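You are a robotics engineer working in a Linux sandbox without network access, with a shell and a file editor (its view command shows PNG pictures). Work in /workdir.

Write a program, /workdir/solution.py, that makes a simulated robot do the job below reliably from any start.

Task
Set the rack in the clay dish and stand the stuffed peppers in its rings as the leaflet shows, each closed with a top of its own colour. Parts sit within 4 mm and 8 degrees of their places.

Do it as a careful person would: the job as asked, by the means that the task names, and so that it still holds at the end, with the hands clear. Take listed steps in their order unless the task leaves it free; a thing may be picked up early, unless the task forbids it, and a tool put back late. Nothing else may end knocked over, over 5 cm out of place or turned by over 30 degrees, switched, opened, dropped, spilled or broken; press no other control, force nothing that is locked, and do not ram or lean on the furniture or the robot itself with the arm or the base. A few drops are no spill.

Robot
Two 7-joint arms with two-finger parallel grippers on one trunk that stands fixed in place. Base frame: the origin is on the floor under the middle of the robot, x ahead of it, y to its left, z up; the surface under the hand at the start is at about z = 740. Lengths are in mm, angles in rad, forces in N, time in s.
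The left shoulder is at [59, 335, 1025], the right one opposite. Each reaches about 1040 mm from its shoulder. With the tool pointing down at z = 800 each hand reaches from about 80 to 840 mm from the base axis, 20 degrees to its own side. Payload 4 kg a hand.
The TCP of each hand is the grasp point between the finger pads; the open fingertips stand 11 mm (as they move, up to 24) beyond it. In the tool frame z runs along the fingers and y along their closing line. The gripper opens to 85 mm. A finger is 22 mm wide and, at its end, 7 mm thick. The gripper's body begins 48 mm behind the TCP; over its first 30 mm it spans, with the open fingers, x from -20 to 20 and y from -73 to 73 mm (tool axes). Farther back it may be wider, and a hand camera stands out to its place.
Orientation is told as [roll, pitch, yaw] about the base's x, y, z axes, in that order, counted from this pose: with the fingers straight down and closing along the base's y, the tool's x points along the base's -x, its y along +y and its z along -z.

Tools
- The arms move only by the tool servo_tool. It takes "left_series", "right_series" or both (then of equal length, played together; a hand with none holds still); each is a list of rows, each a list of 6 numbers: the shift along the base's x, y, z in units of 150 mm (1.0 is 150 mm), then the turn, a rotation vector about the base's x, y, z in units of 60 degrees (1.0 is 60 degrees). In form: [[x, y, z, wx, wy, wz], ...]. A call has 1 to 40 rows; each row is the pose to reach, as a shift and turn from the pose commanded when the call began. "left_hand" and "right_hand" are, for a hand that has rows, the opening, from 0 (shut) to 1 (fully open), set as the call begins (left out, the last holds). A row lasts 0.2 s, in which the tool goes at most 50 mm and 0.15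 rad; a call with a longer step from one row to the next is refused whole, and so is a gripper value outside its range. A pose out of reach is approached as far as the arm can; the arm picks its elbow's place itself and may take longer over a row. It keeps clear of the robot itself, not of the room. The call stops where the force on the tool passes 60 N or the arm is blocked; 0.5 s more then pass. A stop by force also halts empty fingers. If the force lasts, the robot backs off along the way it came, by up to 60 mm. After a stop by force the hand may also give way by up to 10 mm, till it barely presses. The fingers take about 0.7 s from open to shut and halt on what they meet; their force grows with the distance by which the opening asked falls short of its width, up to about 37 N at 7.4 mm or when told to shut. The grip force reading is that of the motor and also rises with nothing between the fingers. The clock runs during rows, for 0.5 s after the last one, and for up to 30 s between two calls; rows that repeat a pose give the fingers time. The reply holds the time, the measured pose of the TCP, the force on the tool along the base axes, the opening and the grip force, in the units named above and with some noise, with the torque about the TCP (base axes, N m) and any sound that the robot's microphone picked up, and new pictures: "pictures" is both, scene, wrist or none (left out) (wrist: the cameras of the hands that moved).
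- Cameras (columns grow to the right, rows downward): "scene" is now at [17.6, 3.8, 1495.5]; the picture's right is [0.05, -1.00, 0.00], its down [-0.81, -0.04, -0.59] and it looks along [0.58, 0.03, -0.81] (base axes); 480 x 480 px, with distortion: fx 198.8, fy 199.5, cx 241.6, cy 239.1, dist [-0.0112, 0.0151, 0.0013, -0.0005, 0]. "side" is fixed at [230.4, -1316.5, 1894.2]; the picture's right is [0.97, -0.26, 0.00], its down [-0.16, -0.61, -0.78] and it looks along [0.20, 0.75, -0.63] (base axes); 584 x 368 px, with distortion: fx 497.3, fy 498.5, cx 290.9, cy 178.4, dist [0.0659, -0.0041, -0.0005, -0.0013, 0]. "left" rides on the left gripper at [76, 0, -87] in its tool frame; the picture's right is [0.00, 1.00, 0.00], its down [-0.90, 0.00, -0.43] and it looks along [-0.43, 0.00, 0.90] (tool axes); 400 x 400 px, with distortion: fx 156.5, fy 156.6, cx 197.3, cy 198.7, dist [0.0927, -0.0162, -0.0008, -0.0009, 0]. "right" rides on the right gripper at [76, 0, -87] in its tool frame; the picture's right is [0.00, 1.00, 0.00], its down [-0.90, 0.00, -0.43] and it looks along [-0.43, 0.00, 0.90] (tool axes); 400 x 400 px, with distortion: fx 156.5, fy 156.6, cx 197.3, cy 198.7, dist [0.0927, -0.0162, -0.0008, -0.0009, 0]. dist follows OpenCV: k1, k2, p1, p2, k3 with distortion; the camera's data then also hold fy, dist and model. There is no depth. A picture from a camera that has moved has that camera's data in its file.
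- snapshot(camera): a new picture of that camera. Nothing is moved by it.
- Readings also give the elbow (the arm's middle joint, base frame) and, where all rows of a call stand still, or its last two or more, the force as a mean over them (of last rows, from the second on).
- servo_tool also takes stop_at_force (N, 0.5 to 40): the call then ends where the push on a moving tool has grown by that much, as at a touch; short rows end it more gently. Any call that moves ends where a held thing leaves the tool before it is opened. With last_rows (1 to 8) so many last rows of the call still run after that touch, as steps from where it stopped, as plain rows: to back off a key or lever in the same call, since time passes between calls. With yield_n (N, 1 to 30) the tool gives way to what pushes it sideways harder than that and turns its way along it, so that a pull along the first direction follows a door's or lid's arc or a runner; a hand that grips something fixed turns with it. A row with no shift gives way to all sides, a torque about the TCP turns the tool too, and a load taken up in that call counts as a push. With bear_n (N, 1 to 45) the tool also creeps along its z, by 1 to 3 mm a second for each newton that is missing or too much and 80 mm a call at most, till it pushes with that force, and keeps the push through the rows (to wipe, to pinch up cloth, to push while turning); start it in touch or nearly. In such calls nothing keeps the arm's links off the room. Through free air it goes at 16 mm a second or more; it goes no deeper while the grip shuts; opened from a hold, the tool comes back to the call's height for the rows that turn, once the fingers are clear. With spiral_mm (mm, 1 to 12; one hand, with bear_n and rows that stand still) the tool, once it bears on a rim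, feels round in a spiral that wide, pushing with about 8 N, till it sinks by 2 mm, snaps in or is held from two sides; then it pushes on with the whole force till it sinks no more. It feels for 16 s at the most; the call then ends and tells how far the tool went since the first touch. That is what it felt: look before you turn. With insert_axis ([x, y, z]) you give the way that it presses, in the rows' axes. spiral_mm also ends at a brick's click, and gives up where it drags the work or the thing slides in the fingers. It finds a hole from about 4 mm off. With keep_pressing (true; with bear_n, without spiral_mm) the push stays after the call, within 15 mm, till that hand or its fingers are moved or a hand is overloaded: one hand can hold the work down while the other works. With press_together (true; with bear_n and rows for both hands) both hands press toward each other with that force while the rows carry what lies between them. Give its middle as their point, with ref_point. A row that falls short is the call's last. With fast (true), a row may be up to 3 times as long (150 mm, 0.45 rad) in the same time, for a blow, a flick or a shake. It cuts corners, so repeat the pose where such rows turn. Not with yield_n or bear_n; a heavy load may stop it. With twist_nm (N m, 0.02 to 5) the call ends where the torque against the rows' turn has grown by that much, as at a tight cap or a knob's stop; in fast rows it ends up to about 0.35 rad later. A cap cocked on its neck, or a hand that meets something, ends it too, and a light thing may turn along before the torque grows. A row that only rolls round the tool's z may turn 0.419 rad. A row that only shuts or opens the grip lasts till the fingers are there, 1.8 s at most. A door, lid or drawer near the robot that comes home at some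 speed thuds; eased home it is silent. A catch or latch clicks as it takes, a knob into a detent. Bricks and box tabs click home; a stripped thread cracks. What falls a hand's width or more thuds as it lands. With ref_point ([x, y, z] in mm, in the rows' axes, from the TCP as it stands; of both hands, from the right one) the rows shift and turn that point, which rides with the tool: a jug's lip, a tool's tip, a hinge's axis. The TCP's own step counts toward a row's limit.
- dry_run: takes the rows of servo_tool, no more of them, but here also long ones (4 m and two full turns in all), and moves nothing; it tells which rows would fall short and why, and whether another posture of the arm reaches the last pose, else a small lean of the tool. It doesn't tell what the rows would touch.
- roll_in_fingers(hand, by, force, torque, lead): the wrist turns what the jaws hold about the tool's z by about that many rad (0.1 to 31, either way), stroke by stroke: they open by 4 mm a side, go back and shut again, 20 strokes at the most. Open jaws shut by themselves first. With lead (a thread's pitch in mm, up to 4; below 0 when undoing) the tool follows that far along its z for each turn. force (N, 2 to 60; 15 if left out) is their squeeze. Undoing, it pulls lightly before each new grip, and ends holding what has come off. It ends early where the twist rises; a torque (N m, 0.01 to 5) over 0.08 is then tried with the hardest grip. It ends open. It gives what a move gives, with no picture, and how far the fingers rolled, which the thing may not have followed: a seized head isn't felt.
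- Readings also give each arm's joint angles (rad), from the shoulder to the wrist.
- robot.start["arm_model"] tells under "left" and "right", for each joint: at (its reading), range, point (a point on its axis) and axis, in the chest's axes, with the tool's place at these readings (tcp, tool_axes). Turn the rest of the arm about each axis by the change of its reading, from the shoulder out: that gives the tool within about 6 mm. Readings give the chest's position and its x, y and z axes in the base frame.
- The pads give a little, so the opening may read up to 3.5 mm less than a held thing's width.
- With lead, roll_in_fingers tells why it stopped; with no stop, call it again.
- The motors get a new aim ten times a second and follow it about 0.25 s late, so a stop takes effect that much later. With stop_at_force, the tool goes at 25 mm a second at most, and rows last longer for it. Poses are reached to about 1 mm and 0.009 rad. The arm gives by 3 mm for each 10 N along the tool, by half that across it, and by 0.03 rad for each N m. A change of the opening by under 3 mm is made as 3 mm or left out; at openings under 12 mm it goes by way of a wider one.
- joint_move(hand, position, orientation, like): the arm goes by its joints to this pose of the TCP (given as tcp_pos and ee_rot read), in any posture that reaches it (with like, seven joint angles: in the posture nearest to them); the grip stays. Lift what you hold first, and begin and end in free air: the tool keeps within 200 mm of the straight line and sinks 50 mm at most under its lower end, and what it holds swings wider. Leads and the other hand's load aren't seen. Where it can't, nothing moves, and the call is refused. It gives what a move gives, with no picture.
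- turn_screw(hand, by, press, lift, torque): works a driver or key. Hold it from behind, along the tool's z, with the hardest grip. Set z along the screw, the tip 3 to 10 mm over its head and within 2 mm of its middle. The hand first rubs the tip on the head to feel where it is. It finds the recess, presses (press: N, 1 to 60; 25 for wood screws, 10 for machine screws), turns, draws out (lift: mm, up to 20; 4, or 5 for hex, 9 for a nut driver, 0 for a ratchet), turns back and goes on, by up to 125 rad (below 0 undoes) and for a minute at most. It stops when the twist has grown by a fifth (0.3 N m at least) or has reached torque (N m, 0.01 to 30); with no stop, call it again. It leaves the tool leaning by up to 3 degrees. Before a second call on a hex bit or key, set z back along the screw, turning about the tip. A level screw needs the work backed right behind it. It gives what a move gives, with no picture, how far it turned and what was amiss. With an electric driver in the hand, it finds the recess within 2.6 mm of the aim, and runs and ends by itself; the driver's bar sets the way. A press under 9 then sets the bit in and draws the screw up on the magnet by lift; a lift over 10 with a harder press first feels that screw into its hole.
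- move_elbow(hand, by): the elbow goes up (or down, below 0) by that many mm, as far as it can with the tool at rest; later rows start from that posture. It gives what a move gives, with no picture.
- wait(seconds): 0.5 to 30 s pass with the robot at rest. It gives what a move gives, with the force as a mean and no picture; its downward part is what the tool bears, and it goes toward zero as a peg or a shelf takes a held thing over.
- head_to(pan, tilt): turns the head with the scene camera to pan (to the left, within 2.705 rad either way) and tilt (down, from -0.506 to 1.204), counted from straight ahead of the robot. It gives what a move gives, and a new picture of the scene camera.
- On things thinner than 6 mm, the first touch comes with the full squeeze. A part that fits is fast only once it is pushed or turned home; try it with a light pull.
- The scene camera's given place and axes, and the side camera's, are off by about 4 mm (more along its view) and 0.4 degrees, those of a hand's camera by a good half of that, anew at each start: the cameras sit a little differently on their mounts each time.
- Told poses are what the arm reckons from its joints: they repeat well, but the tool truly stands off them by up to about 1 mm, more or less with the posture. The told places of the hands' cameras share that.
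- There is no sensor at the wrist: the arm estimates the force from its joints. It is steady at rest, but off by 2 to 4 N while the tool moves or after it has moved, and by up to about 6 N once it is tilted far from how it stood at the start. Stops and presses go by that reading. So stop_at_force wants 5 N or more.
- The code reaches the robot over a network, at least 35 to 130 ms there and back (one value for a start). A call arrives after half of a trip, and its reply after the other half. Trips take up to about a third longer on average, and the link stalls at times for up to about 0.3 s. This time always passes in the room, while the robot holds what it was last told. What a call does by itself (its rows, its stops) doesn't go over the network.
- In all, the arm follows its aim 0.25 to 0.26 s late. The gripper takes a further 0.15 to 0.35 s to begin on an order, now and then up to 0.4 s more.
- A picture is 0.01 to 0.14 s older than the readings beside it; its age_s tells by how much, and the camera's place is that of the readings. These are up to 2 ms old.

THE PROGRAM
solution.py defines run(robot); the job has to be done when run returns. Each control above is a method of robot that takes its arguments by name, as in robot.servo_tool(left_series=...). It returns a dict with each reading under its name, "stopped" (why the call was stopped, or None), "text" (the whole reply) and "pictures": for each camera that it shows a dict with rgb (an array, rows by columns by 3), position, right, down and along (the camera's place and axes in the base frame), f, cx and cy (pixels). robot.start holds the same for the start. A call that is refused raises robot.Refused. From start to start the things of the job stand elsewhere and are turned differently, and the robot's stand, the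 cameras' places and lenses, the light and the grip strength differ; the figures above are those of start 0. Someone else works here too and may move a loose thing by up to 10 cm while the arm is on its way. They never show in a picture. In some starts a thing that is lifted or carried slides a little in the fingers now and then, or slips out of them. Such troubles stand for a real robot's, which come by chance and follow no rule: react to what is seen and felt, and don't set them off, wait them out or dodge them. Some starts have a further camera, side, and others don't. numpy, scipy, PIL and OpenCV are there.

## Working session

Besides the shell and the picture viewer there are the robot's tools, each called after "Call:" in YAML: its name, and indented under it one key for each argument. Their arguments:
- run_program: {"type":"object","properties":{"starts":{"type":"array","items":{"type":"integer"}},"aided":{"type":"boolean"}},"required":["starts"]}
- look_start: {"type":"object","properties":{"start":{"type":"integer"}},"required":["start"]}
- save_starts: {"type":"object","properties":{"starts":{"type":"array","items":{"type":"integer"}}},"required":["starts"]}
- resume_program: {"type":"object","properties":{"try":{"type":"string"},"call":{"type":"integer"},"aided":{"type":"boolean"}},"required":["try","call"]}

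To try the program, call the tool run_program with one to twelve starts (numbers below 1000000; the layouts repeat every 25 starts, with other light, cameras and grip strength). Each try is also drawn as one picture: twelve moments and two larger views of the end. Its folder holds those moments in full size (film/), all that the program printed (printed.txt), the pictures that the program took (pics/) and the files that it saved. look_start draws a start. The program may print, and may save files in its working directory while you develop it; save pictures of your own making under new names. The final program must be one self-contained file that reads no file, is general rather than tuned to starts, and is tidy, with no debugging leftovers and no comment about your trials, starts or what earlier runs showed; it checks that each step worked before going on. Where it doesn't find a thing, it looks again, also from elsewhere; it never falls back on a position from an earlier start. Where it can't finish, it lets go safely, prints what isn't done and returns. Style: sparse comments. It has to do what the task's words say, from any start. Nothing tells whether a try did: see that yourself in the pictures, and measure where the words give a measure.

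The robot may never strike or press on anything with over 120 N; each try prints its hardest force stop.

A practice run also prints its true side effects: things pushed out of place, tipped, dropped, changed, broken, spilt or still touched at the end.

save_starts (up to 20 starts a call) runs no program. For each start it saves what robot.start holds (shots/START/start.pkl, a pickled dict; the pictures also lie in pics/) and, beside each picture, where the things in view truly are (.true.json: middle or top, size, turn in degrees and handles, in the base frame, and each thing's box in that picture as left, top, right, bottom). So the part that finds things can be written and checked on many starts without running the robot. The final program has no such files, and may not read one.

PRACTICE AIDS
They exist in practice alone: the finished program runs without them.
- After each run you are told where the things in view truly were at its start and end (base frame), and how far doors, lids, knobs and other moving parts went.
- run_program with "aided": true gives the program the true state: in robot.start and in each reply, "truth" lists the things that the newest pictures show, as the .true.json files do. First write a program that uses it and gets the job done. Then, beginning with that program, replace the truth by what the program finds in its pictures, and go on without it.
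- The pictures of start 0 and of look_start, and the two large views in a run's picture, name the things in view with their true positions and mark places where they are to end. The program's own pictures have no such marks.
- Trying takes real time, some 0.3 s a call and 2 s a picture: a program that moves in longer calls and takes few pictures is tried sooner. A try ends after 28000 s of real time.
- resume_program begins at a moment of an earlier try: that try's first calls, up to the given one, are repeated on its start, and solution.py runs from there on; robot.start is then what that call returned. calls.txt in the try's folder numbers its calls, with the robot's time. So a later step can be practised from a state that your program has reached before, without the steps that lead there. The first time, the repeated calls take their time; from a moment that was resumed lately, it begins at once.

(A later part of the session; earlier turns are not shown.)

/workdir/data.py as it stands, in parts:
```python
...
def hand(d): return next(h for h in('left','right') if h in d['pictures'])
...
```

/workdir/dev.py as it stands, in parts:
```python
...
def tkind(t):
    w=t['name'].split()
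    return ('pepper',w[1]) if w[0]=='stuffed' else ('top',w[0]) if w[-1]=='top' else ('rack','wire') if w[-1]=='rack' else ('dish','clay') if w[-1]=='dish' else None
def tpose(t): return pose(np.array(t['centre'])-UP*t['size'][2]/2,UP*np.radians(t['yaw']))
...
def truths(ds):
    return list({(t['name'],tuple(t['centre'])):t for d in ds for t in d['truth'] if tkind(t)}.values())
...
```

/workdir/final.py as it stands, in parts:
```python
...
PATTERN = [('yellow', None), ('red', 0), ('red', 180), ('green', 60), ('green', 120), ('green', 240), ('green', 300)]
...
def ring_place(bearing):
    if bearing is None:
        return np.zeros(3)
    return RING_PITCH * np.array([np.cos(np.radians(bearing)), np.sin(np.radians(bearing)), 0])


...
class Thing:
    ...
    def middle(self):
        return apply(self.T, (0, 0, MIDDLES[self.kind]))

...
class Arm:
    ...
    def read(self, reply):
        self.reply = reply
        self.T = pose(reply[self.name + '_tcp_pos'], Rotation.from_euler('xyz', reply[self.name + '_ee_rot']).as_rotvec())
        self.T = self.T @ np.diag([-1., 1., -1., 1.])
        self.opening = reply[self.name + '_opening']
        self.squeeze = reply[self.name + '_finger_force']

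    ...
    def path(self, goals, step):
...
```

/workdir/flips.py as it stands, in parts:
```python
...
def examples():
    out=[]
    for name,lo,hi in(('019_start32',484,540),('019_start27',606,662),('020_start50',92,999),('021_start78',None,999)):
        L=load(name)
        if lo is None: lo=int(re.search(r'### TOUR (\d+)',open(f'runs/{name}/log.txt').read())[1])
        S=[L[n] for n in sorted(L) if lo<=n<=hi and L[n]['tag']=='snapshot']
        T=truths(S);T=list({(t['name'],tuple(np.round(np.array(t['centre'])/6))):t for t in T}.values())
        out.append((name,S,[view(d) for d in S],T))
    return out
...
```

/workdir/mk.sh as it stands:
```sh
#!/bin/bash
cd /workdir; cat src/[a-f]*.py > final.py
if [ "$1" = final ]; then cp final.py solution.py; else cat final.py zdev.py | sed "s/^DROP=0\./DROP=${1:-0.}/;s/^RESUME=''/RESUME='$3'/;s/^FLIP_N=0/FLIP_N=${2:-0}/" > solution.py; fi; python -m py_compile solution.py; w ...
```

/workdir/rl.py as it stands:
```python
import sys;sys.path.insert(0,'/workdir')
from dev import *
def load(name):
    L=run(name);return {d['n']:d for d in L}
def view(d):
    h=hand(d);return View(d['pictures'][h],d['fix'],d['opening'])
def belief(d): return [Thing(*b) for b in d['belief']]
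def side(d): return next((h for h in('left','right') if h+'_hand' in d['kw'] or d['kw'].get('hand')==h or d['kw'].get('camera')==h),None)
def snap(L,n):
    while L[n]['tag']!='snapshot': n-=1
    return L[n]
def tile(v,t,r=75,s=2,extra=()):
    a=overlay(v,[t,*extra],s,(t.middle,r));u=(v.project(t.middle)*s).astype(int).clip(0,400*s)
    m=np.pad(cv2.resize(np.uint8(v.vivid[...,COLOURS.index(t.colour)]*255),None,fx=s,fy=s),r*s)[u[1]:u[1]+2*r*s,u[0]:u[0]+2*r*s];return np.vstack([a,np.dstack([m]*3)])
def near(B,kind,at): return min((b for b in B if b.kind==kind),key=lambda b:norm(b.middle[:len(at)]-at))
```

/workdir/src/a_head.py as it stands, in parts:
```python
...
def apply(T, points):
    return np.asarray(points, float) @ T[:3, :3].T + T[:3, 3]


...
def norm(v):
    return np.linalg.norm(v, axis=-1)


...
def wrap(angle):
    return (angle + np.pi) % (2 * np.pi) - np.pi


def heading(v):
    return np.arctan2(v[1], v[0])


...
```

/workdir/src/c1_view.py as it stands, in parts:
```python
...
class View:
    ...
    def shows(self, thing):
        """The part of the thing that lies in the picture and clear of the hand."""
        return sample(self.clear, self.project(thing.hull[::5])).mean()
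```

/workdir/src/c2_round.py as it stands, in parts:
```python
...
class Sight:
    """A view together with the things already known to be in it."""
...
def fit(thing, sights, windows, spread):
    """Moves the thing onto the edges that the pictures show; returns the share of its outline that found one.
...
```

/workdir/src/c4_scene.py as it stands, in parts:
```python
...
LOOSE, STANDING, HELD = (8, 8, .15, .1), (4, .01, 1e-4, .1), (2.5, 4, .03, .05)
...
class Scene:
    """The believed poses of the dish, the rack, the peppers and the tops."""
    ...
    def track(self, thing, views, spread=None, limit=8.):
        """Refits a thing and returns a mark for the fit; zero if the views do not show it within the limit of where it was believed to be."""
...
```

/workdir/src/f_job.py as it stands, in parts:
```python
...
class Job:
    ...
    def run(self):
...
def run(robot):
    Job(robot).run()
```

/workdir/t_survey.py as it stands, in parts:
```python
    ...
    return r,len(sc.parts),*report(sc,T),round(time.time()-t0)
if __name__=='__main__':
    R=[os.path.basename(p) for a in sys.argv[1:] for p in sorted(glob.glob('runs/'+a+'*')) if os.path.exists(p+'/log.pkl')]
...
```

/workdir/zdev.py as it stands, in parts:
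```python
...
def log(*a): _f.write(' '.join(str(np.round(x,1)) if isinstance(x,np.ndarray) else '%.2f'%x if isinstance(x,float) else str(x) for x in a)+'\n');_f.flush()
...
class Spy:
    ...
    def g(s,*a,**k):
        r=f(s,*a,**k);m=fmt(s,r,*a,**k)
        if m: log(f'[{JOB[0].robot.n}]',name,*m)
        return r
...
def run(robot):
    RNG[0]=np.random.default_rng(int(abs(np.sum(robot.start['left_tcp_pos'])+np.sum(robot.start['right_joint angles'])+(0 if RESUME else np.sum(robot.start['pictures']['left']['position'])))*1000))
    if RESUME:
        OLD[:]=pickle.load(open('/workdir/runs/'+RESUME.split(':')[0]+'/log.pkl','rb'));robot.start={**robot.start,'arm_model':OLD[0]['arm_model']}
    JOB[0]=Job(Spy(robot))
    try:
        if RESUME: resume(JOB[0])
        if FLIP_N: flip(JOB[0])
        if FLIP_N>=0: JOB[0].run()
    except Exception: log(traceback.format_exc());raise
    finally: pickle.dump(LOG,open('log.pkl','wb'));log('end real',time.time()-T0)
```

```bash
cd /workdir && ./mk.sh 0.22 && ls runs | tail -30 && python ev.py 016 017 018 019 024 2>&1 | cut -c1-200; cat dev.py
```

```text
1594 solution.py
014_start3
014_start5
014_start7
014_start9
016_start2
016_start7
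017_start1
017_start10
017_start11
017_start4
017_start6
017_start8
018_start25
018_start30
019_start27
019_start28
019_start29
019_start32
019_start34
019_start36
020_start50
020_start53
021_start75
021_start78
022_start32
023_start32
024_start31
024_start35
024_start52
024_start57
016_start7 rack [2.  1.  6.5] max p-dish 3.1 p-rack 1.4 t-p 2.2 t-dish 3.8 tilt 0.0 z 830.0-830.0 end real 636.45 ['77']
016_start2 rack [2.  0.  6.5] max p-dish 3.2 p-rack 2.0 t-p 2.0 t-dish 3.2 tilt 0.0 z 830.0-830.0 end real 674.27 ['457']
017_start6 rack [0.  0.  6.5] max p-dish 2.1 p-rack 2.1 t-p 2.2 t-dish 2.8 tilt 0.0 z 830.0-830.0 end real 686.35 []
017_start10 rack [1.  0.  6.5] max p-dish 2.7 p-rack 1.7 t-p 2.2 t-dish 2.3 tilt 0.0 z 830.0-830.0 end real 700.07 []
017_start8 rack [ 0.  -1.   6.5] max p-dish 2.9 p-rack 1.7 t-p 2.2 t-dish 2.8 tilt 0.0 z 830.0-830.0 end real 671.01 []
017_start4 rack [0.  2.  6.5] max p-dish 3.6 p-rack 2.1 t-p 3.2 t-dish 4.7 tilt 0.0 z 830.0-830.0 end real 726.33 []
017_start1 rack [0.  2.  6.5] max p-dish 2.8 p-rack 2.0 t-p 2.2 t-dish 2.5 tilt 0.0 z 830.0-830.0 end real 746.14 ['25']
017_start11 rack [ 1.  -1.   6.5] max p-dish 2.2 p-rack 1.7 t-p 2.8 t-dish 3.7 tilt 0.0 z 830.0-830.0 end real 942.20 ['214', '259', '304', '349', '394']
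018_start30 rack [1.  2.  6.5] max p-dish 3.4 p-rack 1.8 t-p 1.4 t-dish 4.2 tilt 0.0 z 830.0-830.0 end real 924.67 ['37', '73', '262', '308', '415', '653']
018_start25 rack [1.  0.  6.5] max p-dish 1.8 p-rack 2.1 t-p 2.2 t-dish 3.2 tilt 0.0 z 830.0-830.0 end real 1098.97 ['37', '153', '219', '266', '351', '457', '739']
019_start29 rack [0.  1.  6.5] max p-dish 2.2 p-rack 1.8 t-p 2.0 t-dish 2.0 tilt 0.0 z 830.0-830.0 end real 834.56 ['204', '273']
019_start28 rack [-1.   0.   6.5] max p-dish 2.1 p-rack 2.4 t-p 1.4 t-dish 2.2 tilt 0.0 z 830.0-830.0 end real 908.86 ['117', '427']
019_start32 rack [0.  1.  6.5] max p-dish 2.2 p-rack 1.8 t-p 94.5 t-dish 94.2 tilt 120.0 z 765.0-830.0 end real 1148.56 ['64', '253', '399', '443', '482', '548', '587', '628']
019_start34 rack [0.  0.  6.5] max p-dish 2.3 p-rack 2.3 t-p 2.2 t-dish 3.1 tilt 0.0 z 830.0-830.0 end real 1196.77 ['28', '167', '290', '335', '470', '626', '744']
019_start36 rack [-2.  -2.   6.5] max p-dish 3.1 p-rack 2.8 t-p 2.2 t-dish 4.1 tilt 0.0 z 830.0-830.0 end real 1224.00 ['65', '222', '316', '361', '407', '765']
019_start27 rack [-1.   0.   6.5] max p-dish 69.2 p-rack 69.2 t-p 103.2 t-dish 102.1 tilt 120.0 z 765.0-830.0 end real 1937.57 ['113', '309', '341', '396', '549', '604', '670', '709', '750', '853', '8
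024_start52 rack [2.  0.  6.5] max p-dish 3.0 p-rack 1.5 t-p 3.0 t-dish 5.2 tilt 0.0 z 830.0-830.0 end real 1114.32 ['92', '147', '185', '332', '396', '460', '531']
024_start57 rack [0.  0.  6.5] max p-dish 2.2 p-rack 1.4 t-p 2.2 t-dish 3.2 tilt 0.0 z 830.0-830.0 end real 1318.03 ['38', '77', '120', '160', '223', '265', '308', '356', '398', '445']
024_start35 rack [1.  0.  6.5] max p-dish 2.0 p-rack 1.0 t-p 1.4 t-dish 2.8 tilt 0.0 z 830.0-830.0 end real 1387.37 ['164', '210', '334', '378', '459', '658', '842', '925']
024_start31 rack [0.  1.  6.5] max p-dish 299.0 p-rack 298.1 t-p 318.2 t-dish 181.6 tilt 0.0 z 757.0-830.0 end real 1530.83 ['36', '104', '135', '166', '197', '228', '259', '290', '321', '352', '383',
mean [ 0.37  0.41 -0.01  0.12  0.12 -0.54  0.49 -0.12] sd [1.13 1.19 0.89 0.87 0.93 0.96 1.51 1.51]
import sys,os,pickle,time
sys.path.insert(0,'/workdir')
from data import *
from mont import mont
for _f in sorted(glob.glob('/workdir/src/[a-c]*.py')): exec(compile(open(_f).read(),_f,'exec'))
def told(c):
    T=np.eye(4);T[:3]=np.array([c['right'],c['down'],c['along'],c['position']]).T;return T
def fixes(L): return {h:calibrate([d['pictures'][h] for d in L[:7] if h in d['pictures']]) for h in('left','right')}
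def tkind(t):
    w=t['name'].split()
    return ('pepper',w[1]) if w[0]=='stuffed' else ('top',w[0]) if w[-1]=='top' else ('rack','wire') if w[-1]=='rack' else ('dish','clay') if w[-1]=='dish' else None
def tpose(t): return pose(np.array(t['centre'])-UP*t['size'][2]/2,UP*np.radians(t['yaw']))
def mkview(d,F):
    h=hand(d);return View(d['pictures'][h],F[h],d[h+'_opening'])
def survey_views(L,F):
    return [View(L[0]['pictures'][h],F[h],85) for h in F]+[mkview(d,F) for d in L if d['tag']=='survey']
def truths(ds):
    return list({(t['name'],tuple(t['centre'])):t for d in ds for t in d['truth'] if tkind(t)}.values())
def boxmid(th): return apply(th.T,(0,0,{'pepper':30,'top':17.5,'rack':38.5,'dish':20}[th.kind]))
def cmp(th,T):
    c=[t for t in T if tkind(t)==(th.kind,th.colour)]
    if not c: return np.full(3,999.),0,None
    t=min(c,key=lambda t:norm(boxmid(th)-t['centre']));return boxmid(th)-t['centre'],np.degrees(tilt(th.T))-t['tilt'],t
def overlay(view,things,scale=2,crop=None):
    im=cv2.resize(view.lens['rgb'][:,:,::-1],None,fx=scale,fy=scale,interpolation=cv2.INTER_CUBIC)
    im=(im*(.6+.4*cv2.resize(view.clear,None,fx=scale,fy=scale))[...,None]+(1-cv2.resize(view.clear,None,fx=scale,fy=scale))[...,None]*[60,0,0]).astype(np.uint8)
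    for th in things:
        if th.colour in COLOURS:
            for n,l,p in parts(view,th):
                u=cv2.convexHull(np.float32((view.project(p)+.5)*scale-.5));cv2.polylines(im,[np.round(u*8).astype(np.int32)],True,(255,255,0),1,cv2.LINE_AA,3)
        else:
            for u in (view.project(th.hull)+.5)*scale-.5: cv2.circle(im,tuple(np.round(u*8).astype(int).tolist()),5,(255,0,255),-1,cv2.LINE_AA,3)
    if crop is not None:
        u=(view.project(crop[0])*scale).astype(int);r=int(crop[1]*scale);im=np.pad(im,((r,r),(r,r),(0,0)));u=u.clip(0,400*scale);im=im[u[1]:u[1]+2*r,u[0]:u[0]+2*r]
    return im
```

View /workdir/start0/pics/000_scene.png

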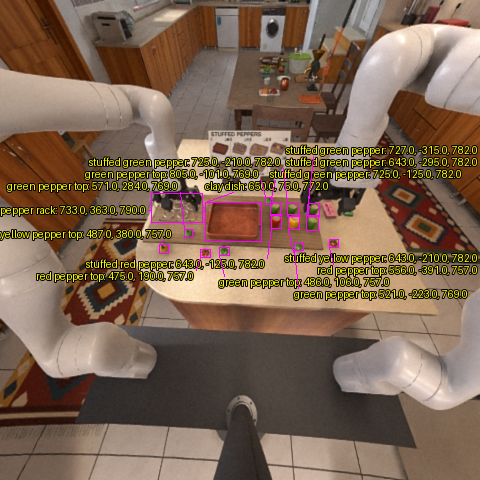

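```bash
cd /workdir && cat > acc.py <<'E'
from rl import *
def gather(name):
    L=pickle.load(open('/workdir/runs/'+name+'/log.pkl','rb'));S=[d for d in L if d['tag']=='snapshot' and d.get('truth')]
    T=truths(S[-3:]);g=lambda k:[t for t in T if tkind(t)[0]==k]
    D=tpose(g('dish')[0]);R=tpose(g('rack')[0]);out=[]
    def ideal(T,at): return min((apply(T,s*ring_place(b))[:2] for _,b in PATTERN for s in(1,-1)),key=lambda p:norm(p-at))
    for kind,z in(('pepper',789),('top',830)):
        for t in g(kind):
            at=np.array(t['centre'][:2])
            if t['centre'][2]!=z or norm(ideal(D,at)-at)>8: continue
            def mine(d,k=kind): return next((b for b in belief(d) if b.kind==k and norm(b.middle[:2]-at)<7 and abs(b.T[2,3]-(759 if k=='pepper' else 813))<5),None)
            i=len(S)-1
            while i>0 and mine(S[i-1]): i-=1
            if not mine(S[i]): continue
            B=belief(S[i]);ds=next((x for x in S[i]['truth'] if tkind(x) and tkind(x)[0]=='dish'),None)
            if ds and norm(np.array(ds['centre'][:2])-D[:2,3])>1.5: continue
            j=i
            while j>0 and len(belief(S[j-1]))>1 and belief(S[j-1])[1].kind=='rack' and norm(belief(S[j-1])[1].T[:3,3]-B[1].T[:3,3])<6: j-=1
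            B0=belief(S[min(j+3,i)])
            pep=min(g('pepper'),key=lambda x:norm(x['centre'][:2]-at))
            k=i
            while k>0 and mine(S[k-1],'pepper'): k-=1
            out.append(dict(run=name,kind=kind,n=S[i]['n'],hand=hand(S[i]),true=at,dish=ideal(D,at),ring=ideal(R,at),pep=np.array(pep['centre'][:2]),aim=mine(S[i]).middle[:2],bdish=ideal(B[0].T,at),bring=ideal(B[1].T,at),bdish0=ideal(B0[0].T,at),bring0=ideal(B0[1].T,at),
              after=mine(S[min(i+1 if kind=='pepper' else i+3,len(S)-1)]).middle[:2],paim=mine(S[k],'pepper').middle[:2],pafter=mine(S[min(k+1,len(S)-1)],'pepper').middle[:2],colour=tkind(t)[1]))
    return out
if __name__=='__main__':
    A=[]
    for r in sorted(sum([glob.glob('/workdir/runs/'+a+'*') for a in sys.argv[1:]],[])):
        try: A+=gather(os.path.basename(r))
        except Exception as e: print(r,repr(e))
    pickle.dump(A,open('acc.pkl','wb'))
E
python acc.py 016 017 018 019 024 && python - <<'E'
import pickle,numpy as np
np.set_printoptions(precision=2,suppress=True)
A=pickle.load(open('acc.pkl','rb'))
for kind in('pepper','top'):
    X={k:np.array([a[k] for a in A if a['kind']==kind]) for k in A[0]}
    print(kind,len(X['run']))
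    def st(n,v):
        runs=np.unique(X['run']);m=np.array([v[X['run']==r].mean(0) for r in runs]);w=np.vstack([v[X['run']==r]-v[X['run']==r].mean(0) for r in runs])
        print('  %-28s'%n,v.mean(0),v.std(0),'between',m.std(0),'within',w.std(0),' L',v[X['hand']=='left'].mean(0),'R',v[X['hand']=='right'].mean(0))
    for a,b in [('true','aim'),('true','dish'),('true','ring'),('true','pep'),('aim','pep'),('paim','pep'),('pafter','pep'),('after','true'),('bdish','dish'),('bdish0','dish'),('bring','ring'),('bring0','ring'),('aim','bdish')]: st(a+'-'+b,X[a]-X[b])
    st('rel0',X['bdish0']-X['bring0']-X['dish']+X['ring'])
E
```

```text
pepper 138
  true-aim                     [ 0.3  -0.09] [1.08 1.1 ] between [0.62 0.71] within [0.88 0.83]  L [ 0.09 -0.22] R [ 0.37 -0.04]
  true-dish                    [0.36 0.41] [1.13 1.19] between [0.79 0.85] within [0.81 0.82]  L [ 0.18 -0.32] R [0.43 0.67]
  true-ring                    [0.   0.12] [0.89 0.88] between [0.51 0.38] within [0.73 0.79]  L [ 0.12 -0.2 ] R [-0.04  0.23]
  true-pep                     [0. 0.] [0. 0.] between [0. 0.] within [0. 0.]  L [0. 0.] R [0. 0.]
  aim-pep                      [-0.3   0.09] [1.08 1.1 ] between [0.62 0.71] within [0.88 0.83]  L [-0.09  0.22] R [-0.37  0.04]
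  paim-pep                     [-0.3   0.09] [1.08 1.1 ] between [0.62 0.71] within [0.88 0.83]  L [-0.09  0.22] R [-0.37  0.04]
  pafter-pep                   [ 0.61 -0.21] [0.85 1.14] between [0.56 0.8 ] within [0.64 0.8 ]  L [ 0.51 -0.59] R [ 0.65 -0.07]
  after-true                   [ 0.61 -0.21] [0.85 1.14] between [0.56 0.8 ] within [0.64 0.8 ]  L [ 0.51 -0.59] R [ 0.65 -0.07]
  bdish-dish                   [ 0.8  -0.65] [0.81 0.98] between [0.73 0.88] within [0.35 0.41]  L [ 0.74 -0.8 ] R [ 0.82 -0.6 ]
  bdish0-dish                  [ 0.81 -0.5 ] [0.87 0.94] between [0.85 0.92] within [0.18 0.18]  L [ 0.87 -0.59] R [ 0.79 -0.46]
  bring-ring                   [-0.16  0.4 ] [1.21 1.17] between [0.9  0.83] within [0.81 0.82]  L [0.1 0.2] R [-0.26  0.47]
  bring0-ring                  [-0.22  0.02] [1.13 1.09] between [1.07 1.01] within [0.39 0.39]  L [0.31 0.16] R [-0.41 -0.03]
  aim-bdish                    [-0.74  1.15] [0.83 1.2 ] between [0.63 0.96] within [0.54 0.71]  L [-0.65  0.7 ] R [-0.77  1.31]
  rel0                         [ 1.03 -0.51] [1.03 0.86] between [0.96 0.78] within [0.36 0.36]  L [ 0.56 -0.76] R [ 1.19 -0.43]
top 136
  true-aim                     [ 0.02 -0.41] [0.97 1.02] between [0.55 0.58] within [0.8  0.83]  L [-0.12 -0.43] R [ 0.25 -0.39]
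  true-dish                    [ 0.49 -0.12] [1.51 1.51] between [1.06 0.96] within [1.08 1.16]  L [ 0.23 -0.19] R [ 0.94 -0.01]
  true-ring                    [ 0.12 -0.42] [1.15 1.24] between [0.56 0.54] within [1.   1.11]  L [ 0.11 -0.35] R [ 0.14 -0.54]
  true-pep                     [ 0.12 -0.54] [0.93 0.96] between [0.36 0.44] within [0.85 0.85]  L [ 0.1 -0.5] R [ 0.16 -0.6 ]
  aim-pep                      [ 0.11 -0.13] [0.88 0.97] between [0.5  0.61] within [0.72 0.75]  L [ 0.22 -0.07] R [-0.09 -0.21]
  paim-pep                     [-0.3   0.09] [1.07 1.1 ] between [0.61 0.73] within [0.88 0.82]  L [-0.09  0.02] R [-0.66  0.2 ]
  pafter-pep                   [ 0.61 -0.21] [0.84 1.14] between [0.54 0.8 ] within [0.64 0.81]  L [ 0.71 -0.27] R [ 0.44 -0.12]
  after-true                   [-0.01  0.47] [0.86 1.06] between [0.56 0.74] within [0.65 0.75]  L [0.11 0.62] R [-0.21  0.2 ]
  bdish-dish                   [ 0.76 -0.76] [0.88 0.81] between [0.82 0.78] within [0.33 0.19]  L [ 0.75 -0.71] R [ 0.77 -0.84]
  bdish0-dish                  [ 0.83 -0.5 ] [0.86 0.95] between [0.85 0.92] within [0.18 0.18]  L [ 0.8  -0.37] R [ 0.87 -0.72]
  bring-ring                   [0.07 0.5 ] [1.   0.87] between [0.89 0.78] within [0.43 0.38]  L [0.18 0.55] R [-0.13  0.41]
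  bring0-ring                  [-0.21  0.02] [1.14 1.1 ] between [1.07 1.01] within [0.39 0.39]  L [-0.04  0.26] R [-0.51 -0.38]
  aim-bdish                    [-0.28  1.05] [1.33 1.41] between [0.91 0.92] within [0.96 1.07]  L [-0.4   0.95] R [-0.07  1.22]
  rel0                         [ 1.04 -0.52] [1.03 0.87] between [0.96 0.78] within [0.36 0.37]  L [ 0.85 -0.63] R [ 1.37 -0.33]
```

```bash
cd /workdir && cat > dishdata.py <<'E'
from rl import *
out=[]
for r in sorted(sum([glob.glob('/workdir/runs/'+a+'*') for a in sys.argv[1:]],[])):
    name=os.path.basename(r)
    try: L=run(name)
    except Exception: continue
    S=[d for d in L if d['tag']=='snapshot' and d.get('truth') and d['n']>20]
    for d in S:
        t={tkind(x)[0]:x for x in d['truth'] if tkind(x) and tkind(x)[0] in('dish','rack')}
        if 'dish' not in t: continue
        B=belief(d)
        if not B or B[0].kind!='dish': continue
        if sum(1 for b in B if b.kind=='pepper' and abs(b.T[2,3]-759)<2 and norm(b.middle[:2]-B[0].middle[:2])<90)>0: break
        if d['opening']<40 or d['T'][2,3]<860: continue
        v=view(d)
        if v.shows(B[0])>.8 and norm(v.eye-B[0].middle)<340: out.append(dict(run=name,d=d,t=t))
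pickle.dump(out,open('dishdata.pkl','wb'));print(len(out))
E
python dishdata.py 016 017 018 019 024 && python - <<'E'
from rl import *
D=pickle.load(open('dishdata.pkl','rb'))
last=None
for e in D:
    d,t=e['d'],e['t'];v=view(d);B=belief(d)
    Dt=tpose(t['dish']);th=Thing('dish','clay',Dt.copy());m=fit(th,[Sight(v,B[1:])],(6,4,3,2),STANDING);s=f"{(th.T-Dt)[:2,3]}"
    if 'rack' in t and norm(np.array(t['rack']['centre'][:2])-Dt[:2,3])<8 and t['rack']['centre'][2]<800:
        Rt=tpose(t['rack']);Rt[2,3]=759;r=Thing('rack','wire',Rt.copy());fit(r,[Sight(v,[b for b in B if b.kind!='rack'])],(6,4,3,2),STANDING);s+=f' R{(r.T-Rt)[:2,3]}'
    if e['run'][:3] in('017',): print(e['run'] if e['run']!=last else '     ',d['n'],hand(d)[0],np.round(v.eye-Dt[:3,3]),'%.2f'%m,s)
    last=e['run']
E
```

```text
213
017_start1 31 l [ 19.  73. 358.] 0.95 [ 1.89 -0.59]
      43 l [ 47.  81. 267.] 0.99 [ 0.75 -1.37]
      45 l [-81.  45. 265.] 1.00 [ 0.16 -0.17]
      47 l [-47. -84. 266.] 1.00 [ 0.15 -0.85]
      69 l [  5. -81. 221.] 0.97 [ 0.67 -1.21] R[ 0.15 -0.24]
      71 l [-52. -85. 273.] 0.97 [-0.06 -1.21] R[ 0.05 -0.3 ]
      73 l [ 45.  81. 273.] 0.99 [ 0.76 -1.46] R[-0.07 -0.72]
      91 l [-16.  32. 261.] 0.99 [ 0.04 -1.36] R[ 0.04 -1.18]
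017_start10 21 l [ -0. -79. 227.] 1.00 [ 0.63 -1.13]
      44 l [-50.  86. 270.] 0.81 [ 1.79 -2.43] R[ 0.61 -0.05]
      46 l [-50. -82. 270.] 0.96 [ 0.95 -1.06] R[0.15 0.61]
      67 r [ -6.  -4. 256.] 0.81 [-0.85 -0.83] R[-0.92  1.14]
017_start11 21 l [-41. -77. 249.] 0.96 [0.97 0.1 ]
      43 l [  7. -83. 220.] 0.97 [ 1.94 -0.76] R[0.82 0.69]
      45 l [-48. -85. 272.] 0.91 [ 1.96 -0.35] R[1.62 0.8 ]
      47 l [  1.  98. 272.] 0.66 [1.65 0.28] R[0.94 0.77]
      65 l [-13.  30. 261.] 0.94 [1.1  0.38] R[0.53 1.06]
017_start4 21 l [-47. -79. 262.] 0.99 [ 1.28 -0.35]
      41 l [ 82.   5. 216.] 0.92 [0.85 0.12] R[-0.35  0.59]
      43 l [-49.  85. 270.] 0.97 [0.98 0.35] R[-0.25  0.09]
      45 l [-51. -82. 269.] 0.99 [ 1.2  -0.34] R[-0.72  0.64]
      65 r [-23. -16. 268.] 0.99 [0.84 1.71] R[-0.22  1.63]
017_start6 43 l [  7. -83. 222.] 0.99 [ 0.12 -1.09] R[-0.22 -0.13]
      45 l [-48. -82. 276.] 0.93 [ 0.03 -0.9 ] R[0.23 0.15]
      47 l [  1. 100. 275.] 0.69 [ 0.24 -0.71] R[ 0.16 -0.51]
      65 l [-31. -11. 265.] 0.97 [ 0.01 -1.25] R[-0.02 -0.07]
017_start8 41 l [ 83.  -4. 219.] 0.99 [0.78 0.26] R[-0.11  1.72]
      43 l [ -1.  97. 273.] 0.92 [0.56 1.46] R[0.04 2.01]
      45 l [-50. -85. 273.] 0.93 [1.16 0.39] R[0.54 2.03]
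      63 l [-18.  30. 262.] 0.99 [1.02 0.31] R[0.24 1.79]
```

```bash
cd /workdir && cat > dishrel.py <<'E'
from rl import *
D=pickle.load(open('dishdata.pkl','rb'))
G={}
for e in D:
    t=e['t'];Dt=tpose(t['dish'])
    if 'rack' in t and norm(np.array(t['rack']['centre'][:2])-Dt[:2,3])<8 and t['rack']['centre'][2]<800: G.setdefault((e['run'],tuple(t['rack']['centre']),tuple(t['dish']['centre'])),[]).append(e)
def rel(es):
    t=es[0]['t'];Dt=tpose(t['dish']);Rt=tpose(t['rack']);Rt[2,3]=759;vs=[view(e['d']) for e in es[:3]]
    th=Thing('dish','clay',Dt.copy());r=Thing('rack','wire',Rt.copy())
    m=fit(th,[Sight(v,[r]) for v in vs],(6,4,3,2),STANDING);fit(r,[Sight(v,[th]) for v in vs],(6,4,3,2),STANDING)
    return np.r_[(th.T-Dt)[:2,3],(r.T-Rt)[:2,3],np.degrees(wrap(heading(th.T[:3,0])-heading(Dt[:3,0]))),np.degrees(wrap(heading(r.T[:3,0])-heading(Rt[:3,0]))),m]
if __name__=='__main__':
    E=[]
    for k,es in G.items():
        x=rel(es);E.append(x);print(k[0],len(es),[e['d']['n'] for e in es],x,'rel',x[:2]-x[2:4],'true',np.subtract(k[1],k[2])[:2],es[0]['t']['dish']['yaw'],es[0]['t']['rack']['yaw'])
    E=np.array(E);print(E.mean(0),E.std(0),(E[:,:2]-E[:,2:4]).mean(0),(E[:,:2]-E[:,2:4]).std(0))
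E
python dishrel.py
```

```text
016_start2 4 [43, 45, 47, 65] [ 2.39 -2.13  1.74 -1.77 -0.3  -0.34  0.88] rel [ 0.65 -0.36] true [1. 0.] -90.0 -90.0
016_start7 3 [43, 45, 63] [ 0.35 -1.25 -0.39 -0.82 -0.16 -0.26  0.93] rel [ 0.74 -0.43] true [2. 1.] -90.0 90.0
017_start1 4 [69, 71, 73, 91] [ 0.47 -1.19  0.06 -0.38  0.04 -0.1   0.96] rel [ 0.41 -0.81] true [0. 1.] -90.0 -90.0
017_start10 3 [44, 46, 67] [ 1.32 -1.62  0.06  0.55  0.32  0.03  0.79] rel [ 1.26 -2.17] true [ 0. -1.] -8.0 -8.0
017_start11 4 [43, 45, 47, 65] [ 1.82 -0.37  1.13  0.77 -0.13 -0.19  0.87] rel [ 0.69 -1.14] true [ 1. -1.] -90.0 -90.0
017_start4 4 [41, 43, 45, 65] [ 0.85  0.1  -0.46  0.51  0.52  0.57  0.94] rel [ 1.31 -0.41] true [0. 1.] -174.0 -174.0
017_start6 4 [43, 45, 47, 65] [ 0.13 -0.87  0.08 -0.14 -0.04 -0.28  0.87] rel [ 0.05 -0.73] true [-1.  0.] -90.0 -90.0
017_start8 4 [41, 43, 45, 63] [ 0.73  0.56  0.17  1.92  0.35 -0.01  0.9 ] rel [ 0.55 -1.36] true [ 0. -1.] 1.0 -178.0
018_start25 1 [70] [ 0.37 -0.14 -0.35  0.19  0.01  0.29  0.85] rel [ 0.71 -0.33] true [1. 0.] -90.0 -89.0
018_start30 1 [107] [ 1.97 -0.7   0.91 -0.04 -0.03  0.52  0.86] rel [ 1.06 -0.67] true [-1.  2.] -177.0 -177.0
019_start27 4 [65, 67, 69, 87] [ 0.01 -0.86 -0.25  0.91 -0.05 -0.22  0.92] rel [ 0.26 -1.76] true [-1. -1.] -90.0 -90.0
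019_start28 4 [43, 45, 47, 65] [-1.   -1.3  -1.16 -0.08  0.19  0.34  0.93] rel [ 0.15 -1.22] true [-1.  0.] -90.0 -90.0
019_start29 4 [41, 43, 45, 65] [ 1.54  0.34  0.8   1.54  0.47 -0.43  0.96] rel [ 0.74 -1.2 ] true [0. 0.] -174.0 -173.0
019_start32 10 [43, 45, 74, 76, 86, 88, 92, 96, 101, 106] [-1.16 -0.55 -1.04  0.06  0.03 -0.13  0.86] rel [-0.12 -0.61] true [0. 0.] -90.0 90.0
019_start34 4 [70, 72, 74, 93] [ 1.29  0.25  0.47  1.57 -0.23 -0.24  0.93] rel [ 0.82 -1.32] true [1. 0.] -90.0 -90.0
019_start36 11 [43, 45, 47, 71, 75, 77, 87, 89, 94, 99, 102] [ 1.12 -1.48  0.05  0.26 -0.02  0.19  0.9 ] rel [ 1.07 -1.73] true [ 0. -2.] -90.0 -90.0
019_start36 2 [107, 144] [ 0.76 -1.82  0.25 -0.37 -0.    0.2   0.82] rel [ 0.51 -1.45] true [-1. -1.] -90.0 -90.0
024_start31 4 [79, 81, 83, 101] [ 0.03  0.05 -0.97  1.35  0.16  0.25  0.94] rel [ 1.  -1.3] true [-1.  0.] -90.0 -90.0
024_start31 85 [109, 113, 115, 124, 126, 130, 135, 140, 144, 146, 155, 157, 171, 175, 177, 186, 188, 192, 197, 202, 206, 208, 217, 219, 223, 228, 233, 237, 239, 248, 250, 254, 264, 268, 270, 279, 281, 285, 290, 295, 299, 301, 310, 312, 316, 321, 326, 330, 332, 341, 343, 347, 352, 357, 361, 363, 372, 374, 378, 383, 388, 392, 394, 403, 405, 409, 419, 423, 425, 434, 436, 445, 450, 454, 456, 465, 467, 471, 481, 485, 487, 496, 498, 502, 550] [ 0.63 -0.14 -1.34  0.72  0.46  0.18  0.89] rel [ 1.97 -0.86] true [-1.  1.] -90.0 -90.0
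024_start35 4 [42, 44, 46, 67] [ 0.79 -1.12  0.27 -0.08  0.04  0.16  0.94] rel [ 0.52 -1.04] true [0. 0.] -8.0 -8.0
024_start52 4 [43, 45, 47, 65] [ 1.4  -0.9   0.82  0.48 -0.09 -0.18  0.92] rel [ 0.58 -1.38] true [ 0. -2.] -90.0 -90.0
024_start57 10 [54, 56, 58, 60, 62, 86, 88, 97, 99, 117] [ 0.71  0.36  0.21  0.93 -0.01  0.37  0.87] rel [ 0.51 -0.57] true [-1.  1.] -90.0 91.0
024_start57 4 [129, 131, 140, 142] [-0.44  0.25 -1.21  1.45 -0.05  0.44  0.84] rel [ 0.77 -1.2 ] true [0. 0.] -90.0 91.0
[ 0.7  -0.63 -0.01  0.41  0.06  0.05  0.89] [0.86 0.76 0.78 0.84 0.22 0.29 0.04] [ 0.71 -1.04] [0.44 0.48]
```

```bash
cd /workdir && cat > acc2.py <<'E'
from rl import *
A=pickle.load(open('acc.pkl','rb'));cur=None;out=[]
def ideal(T,at): return min((apply(T,s*ring_place(b))[:2] for _,b in PATTERN for s in(1,-1)),key=lambda p:norm(p-at))
for a in A:
    if a['run']!=cur: cur=a['run'];L=run(cur);S=[d for d in L if d['tag']=='snapshot']
    i=next(k for k,d in enumerate(S) if d['n']==a['n']);d=S[i-1];v=view(d);sc=Scene();B=belief(d);sc.dish,sc.rack,sc.parts=B[0],B[1],B[2:]
    if d['opening']>(50 if a['kind']=='pepper' else 15): continue
    held=min(sc.parts,key=lambda p:norm(p.middle-d['T'][:3,3]));
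    a['md']=sc.track(sc.dish,[v],limit=5);a['vdish']=ideal(sc.dish.T,a['true']);a['mr']=sc.track(sc.rack,[v],limit=5);a['vring']=ideal(sc.rack.T,a['true']);out.append(a)
pickle.dump(out,open('acc2.pkl','wb'))
E
python acc2.py && python - <<'E'
import pickle,numpy as np
np.set_printoptions(precision=2,suppress=True)
A=pickle.load(open('acc2.pkl','rb'))
for kind in('pepper','top'):
    X={k:np.array([a[k] for a in A if a['kind']==kind]) for k in A[0]}
    print(kind,len(X['run']),(X['md']>0).mean(),(X['mr']>0).mean(),np.percentile(X['md'],[5,25,50]),np.percentile(X['mr'],[5,25,50]))
    def st(n,v):
        runs=np.unique(X['run']);m=np.array([v[X['run']==r].mean(0) for r in runs]);w=np.vstack([v[X['run']==r]-v[X['run']==r].mean(0) for r in runs])
        print('  %-28s'%n,v.mean(0),v.std(0),'between',m.std(0),'within',w.std(0),' L',v[X['hand']=='left'].mean(0),'R',v[X['hand']=='right'].mean(0))
    ex=X['true']-X['aim']
    st('exec',ex);st('vdish',X['vdish']-X['dish']);st('vring',X['vring']-X['ring']);st('vrel',X['vdish']-X['dish']-X['vring']+X['ring'])
    st('aim at vdish',ex+X['vdish']-X['dish']);st('aim at vring',ex+X['vring']-X['ring']);st('aim at bdish',ex+X['bdish']-X['dish'])
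    G=np.array([.7,-1.05])
    ref=X['ring'] if kind=='pepper' else X['pep'];own=X['vring'] if kind=='pepper' else X['aim']
    for name,idl in(('vdish',X['vdish']-G),('bdish',X['bdish']-G)):
      for w in(0,.3,.5,.7,1):
        p=own+(w*(idl-own)).clip(-1.3,1.3)+ex;r=lambda v:'%s %s max %.1f'%(v.mean(0),v.std(0),np.linalg.norm(v,axis=1).max())
        print('   ',name,w,'dish',r(p-X['dish']),' parent',r(p-ref))
E
```

```text
pepper 137 1.0 1.0 [0.86 0.92 0.95] [0.7  0.8  0.85]
  exec                         [ 0.3  -0.08] [1.08 1.1 ] between [0.63 0.72] within [0.88 0.83]  L [ 0.09 -0.22] R [ 0.37 -0.03]
  vdish                        [ 0.73 -0.51] [1.13 1.36] between [0.72 0.88] within [0.87 1.04]  L [ 0.66 -0.89] R [ 0.76 -0.38]
  vring                        [-0.16  0.39] [1.22 1.17] between [0.9  0.84] within [0.81 0.82]  L [0.1 0.2] R [-0.25  0.46]
  vrel                         [ 0.89 -0.91] [1.04 1.21] between [0.62 0.81] within [0.83 0.91]  L [ 0.56 -1.08] R [ 1.01 -0.84]
  aim at vdish                 [ 1.03 -0.59] [1.18 1.27] between [0.54 0.64] within [1.05 1.1 ]  L [ 0.75 -1.11] R [ 1.14 -0.41]
  aim at vring                 [0.14 0.31] [0.98 0.93] between [0.58 0.43] within [0.79 0.82]  L [ 0.18 -0.03] R [0.12 0.44]
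  aim at bdish                 [ 1.1  -0.74] [1.2  1.27] between [0.77 0.93] within [0.92 0.86]  L [ 0.83 -1.02] R [ 1.2  -0.64]
    vdish 0 dish [0.5  0.61] [1.22 1.23] max 4.6  parent [0.14 0.31] [0.98 0.93] max 3.0
    vdish 0.3 dish [0.45 0.57] [1.09 1.11] max 3.9  parent [0.09 0.27] [1.03 0.96] max 3.2
    vdish 0.5 dish [0.42 0.54] [1.06 1.07] max 3.9  parent [0.05 0.24] [1.12 1.02] max 3.5
    vdish 0.7 dish [0.39 0.51] [1.05 1.08] max 3.8  parent [0.02 0.21] [1.21 1.1 ] max 3.5
    vdish 1 dish [0.37 0.5 ] [1.05 1.12] max 3.8  parent [0.  0.2] [1.31 1.18] max 3.5
    bdish 0 dish [0.5  0.61] [1.22 1.23] max 4.6  parent [0.14 0.31] [0.98 0.93] max 3.0
    bdish 0.3 dish [0.47 0.52] [1.1  1.06] max 3.7  parent [0.11 0.22] [0.89 0.93] max 2.9
    bdish 0.5 dish [0.46 0.46] [1.07 1.04] max 3.5  parent [0.1  0.17] [0.9  1.02] max 3.1
    bdish 0.7 dish [0.46 0.42] [1.08 1.09] max 3.6  parent [0.1  0.12] [0.95 1.12] max 3.2
    bdish 1 dish [0.48 0.38] [1.11 1.14] max 4.0  parent [0.11 0.08] [1.02 1.21] max 3.5
top 133 0.9624060150375939 1.0 [0.74 0.91 0.95] [0.53 0.61 0.69]
  exec                         [ 0.03 -0.44] [0.98 1.01] between [0.62 0.57] within [0.77 0.83]  L [-0.12 -0.44] R [ 0.28 -0.42]
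  vdish                        [ 0.52 -0.64] [1.22 1.08] between [0.78 0.79] within [0.94 0.75]  L [ 0.48 -0.71] R [ 0.58 -0.51]
  vring                        [0.01 0.53] [1.04 0.98] between [0.77 0.71] within [0.68 0.66]  L [0.05 0.52] R [-0.06  0.54]
  vrel                         [ 0.51 -1.16] [0.99 0.87] between [0.6  0.66] within [0.79 0.57]  L [ 0.44 -1.23] R [ 0.64 -1.05]
  aim at vdish                 [ 0.54 -1.07] [1.14 1.07] between [0.68 0.61] within [0.94 0.88]  L [ 0.37 -1.15] R [ 0.86 -0.93]
  aim at vring                 [0.03 0.09] [0.84 0.98] between [0.51 0.54] within [0.68 0.81]  L [-0.07  0.08] R [0.21 0.12]
  aim at bdish                 [ 0.79 -1.19] [1.16 1.1 ] between [0.85 0.65] within [0.8  0.88]  L [ 0.63 -1.14] R [ 1.06 -1.28]
    vdish 0 dish [ 0.44 -0.13] [1.48 1.53] max 5.2  parent [ 0.1  -0.55] [0.9  0.97] max 3.2
    vdish 0.3 dish [ 0.26 -0.1 ] [1.26 1.26] max 4.5  parent [-0.08 -0.52] [0.88 0.96] max 3.0
    vdish 0.5 dish [ 0.17 -0.08] [1.18 1.13] max 4.4  parent [-0.18 -0.5 ] [0.95 1.03] max 3.3
    vdish 0.7 dish [ 0.11 -0.07] [1.15 1.07] max 4.5  parent [-0.24 -0.49] [1.02 1.1 ] max 3.3
    vdish 1 dish [ 0.06 -0.08] [1.14 1.05] max 4.5  parent [-0.28 -0.5 ] [1.12 1.19] max 3.4
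    bdish 0 dish [ 0.44 -0.13] [1.48 1.53] max 5.2  parent [ 0.1  -0.55] [0.9  0.97] max 3.2
    bdish 0.3 dish [ 0.34 -0.13] [1.27 1.25] max 4.2  parent [-0.01 -0.55] [0.88 0.98] max 3.0
    bdish 0.5 dish [ 0.28 -0.13] [1.19 1.14] max 3.9  parent [-0.06 -0.55] [0.94 1.06] max 3.3
    bdish 0.7 dish [ 0.26 -0.12] [1.15 1.1 ] max 3.6  parent [-0.09 -0.54] [1.   1.13] max 3.5
    bdish 1 dish [ 0.22 -0.1 ] [1.14 1.08] max 3.6  parent [-0.12 -0.52] [1.09 1.2 ] max 3.5
```

```bash
cd /workdir && python - <<'E'
from rl import *
for name in ['016_start2','016_start7','017_start1','017_start4','017_start6','017_start10','017_start11','019_start29','024_start52','018_start30']:
    L=pickle.load(open('runs/'+name+'/log.pkl','rb'));last=None;s=''
    for d in L:
        if d['tag']!='snapshot': continue
        t={tkind(x)[0]:x for x in d['truth'] if tkind(x) and tkind(x)[0] in('dish','rack')}
        if len(t)<2 or t['rack']['centre'][2]>800 or norm(np.subtract(t['rack']['centre'],t['dish']['centre'])[:2])>9: continue
        k=(tuple(t['dish']['centre'][:2]),tuple(t['rack']['centre'][:2]),t['rack']['yaw'])
        if k!=last: s+=f" | {d['n']}: D{np.int32(k[0])} R{np.int32(k[1])} {k[2]:.0f}"
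        last=k
    txt=open('runs/'+name+'/log.txt').read()
    import re
    print(name,s,'\n    ',' '.join(f'{a}:{b[0]}{c[0]}' for a,b,c in re.findall(r'\[(\d+)\] === (\w+) (\w+)',txt)))
E
```

```text
016_start2  | 43: D[650  75] R[651  75] -90 | 174: D[650  75] R[652  75] -90 
     15:wr 47:yp 72:rp 97:rp 124:gp 149:gp 174:gp 199:gp 225:yt 259:rt 295:rt 332:gt 366:gt 402:gt 437:gt 482:gt
016_start7  | 41: D[650  75] R[652  76] 90 
     15:wr 45:yp 70:rp 102:rp 128:rp 154:gp 180:gp 205:gp 231:gp 256:yt 291:rt 326:rt 362:gt 396:gt 432:gt 468:gt
017_start1  | 69: D[650 125] R[650 126] -90 | 178: D[650 125] R[650 127] -90 
     15:wr 40:wr 73:yp 98:rp 123:rp 150:gp 175:gp 200:gp 225:gp 252:yt 288:rt 325:rt 362:gt 397:gt 432:gt 467:gt
017_start4  | 41: D[651  60] R[651  61] -174 | 184: D[651  60] R[651  62] -174 
     15:wr 45:yp 79:rp 107:rp 133:gp 159:gp 184:gp 209:gp 235:yt 270:rt 306:rt 343:gt 381:gt 415:gt 451:gt
017_start6  | 43: D[650 175] R[649 175] -90 | 233: D[650 175] R[650 175] -90 
     15:wr 47:yp 72:rp 98:rp 131:gp 157:gp 182:gp 207:gp 233:yt 268:rt 303:rt 339:gt 377:gt 413:gt 450:gt
017_start10  | 42: D[673 -32] R[673 -33] -8 | 74: D[673 -32] R[674 -32] -8 
     15:wr 46:yp 74:rp 100:rp 125:gp 149:gp 175:gp 201:gp 227:yt 264:rt 300:rt 337:gt 372:gt 410:gt 445:gt
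017_start11  | 43: D[650 175] R[651 174] -90 
     15:wr 47:yp 72:rp 98:rp 123:gp 147:gp 173:gp 199:gp 243:gp 288:gp 333:gp 378:gp 423:gp 449:yt 484:rt 524:rt 557:rt 591:gt 628:gt 664:gt 699:gt
019_start29  | 41: D[651  60] R[651  60] -173 | 72: D[651  60] R[651  61] -173 | 351: D[651  60] R[651  61] -174 
     15:wr 45:yp 80:rp 109:rp 135:gp 161:gp 186:gp 229:gp 255:gp 298:gp 324:yt 358:rt 394:rt 431:gt 470:gt 505:gt 541:gt
024_start52  | 43: D[650  75] R[650  73] -90 | 138: D[650  75] R[650  75] -90 | 285: D[650  75] R[652  76] -90 | 498: D[650  75] R[652  75] -90 
     15:wr 47:yp 72:rp 114:rp 138:rp 169:rp 207:rp 235:gp 260:gp 285:gp 310:gp 354:gp 362:rp 370:gp 379:rp 387:gp 418:gp 425:rp 434:gp 443:rp 451:gp 482:gp 508:yt 553:rt 592:rt 629:gt 663:gt 699:gt 734:gt
018_start30  | 77: D[705  60] R[704  62] -177 | 140: D[705  60] R[706  62] -177 
     15:wr 52:wr 88:yp 114:rp 140:rp 166:gp 191:gp 216:gp 241:gp 287:gp 333:gp 367:gp 395:yt 440:yt 490:rt 524:rt 559:gt 595:gt 630:gt 678:gt 712:gt
```

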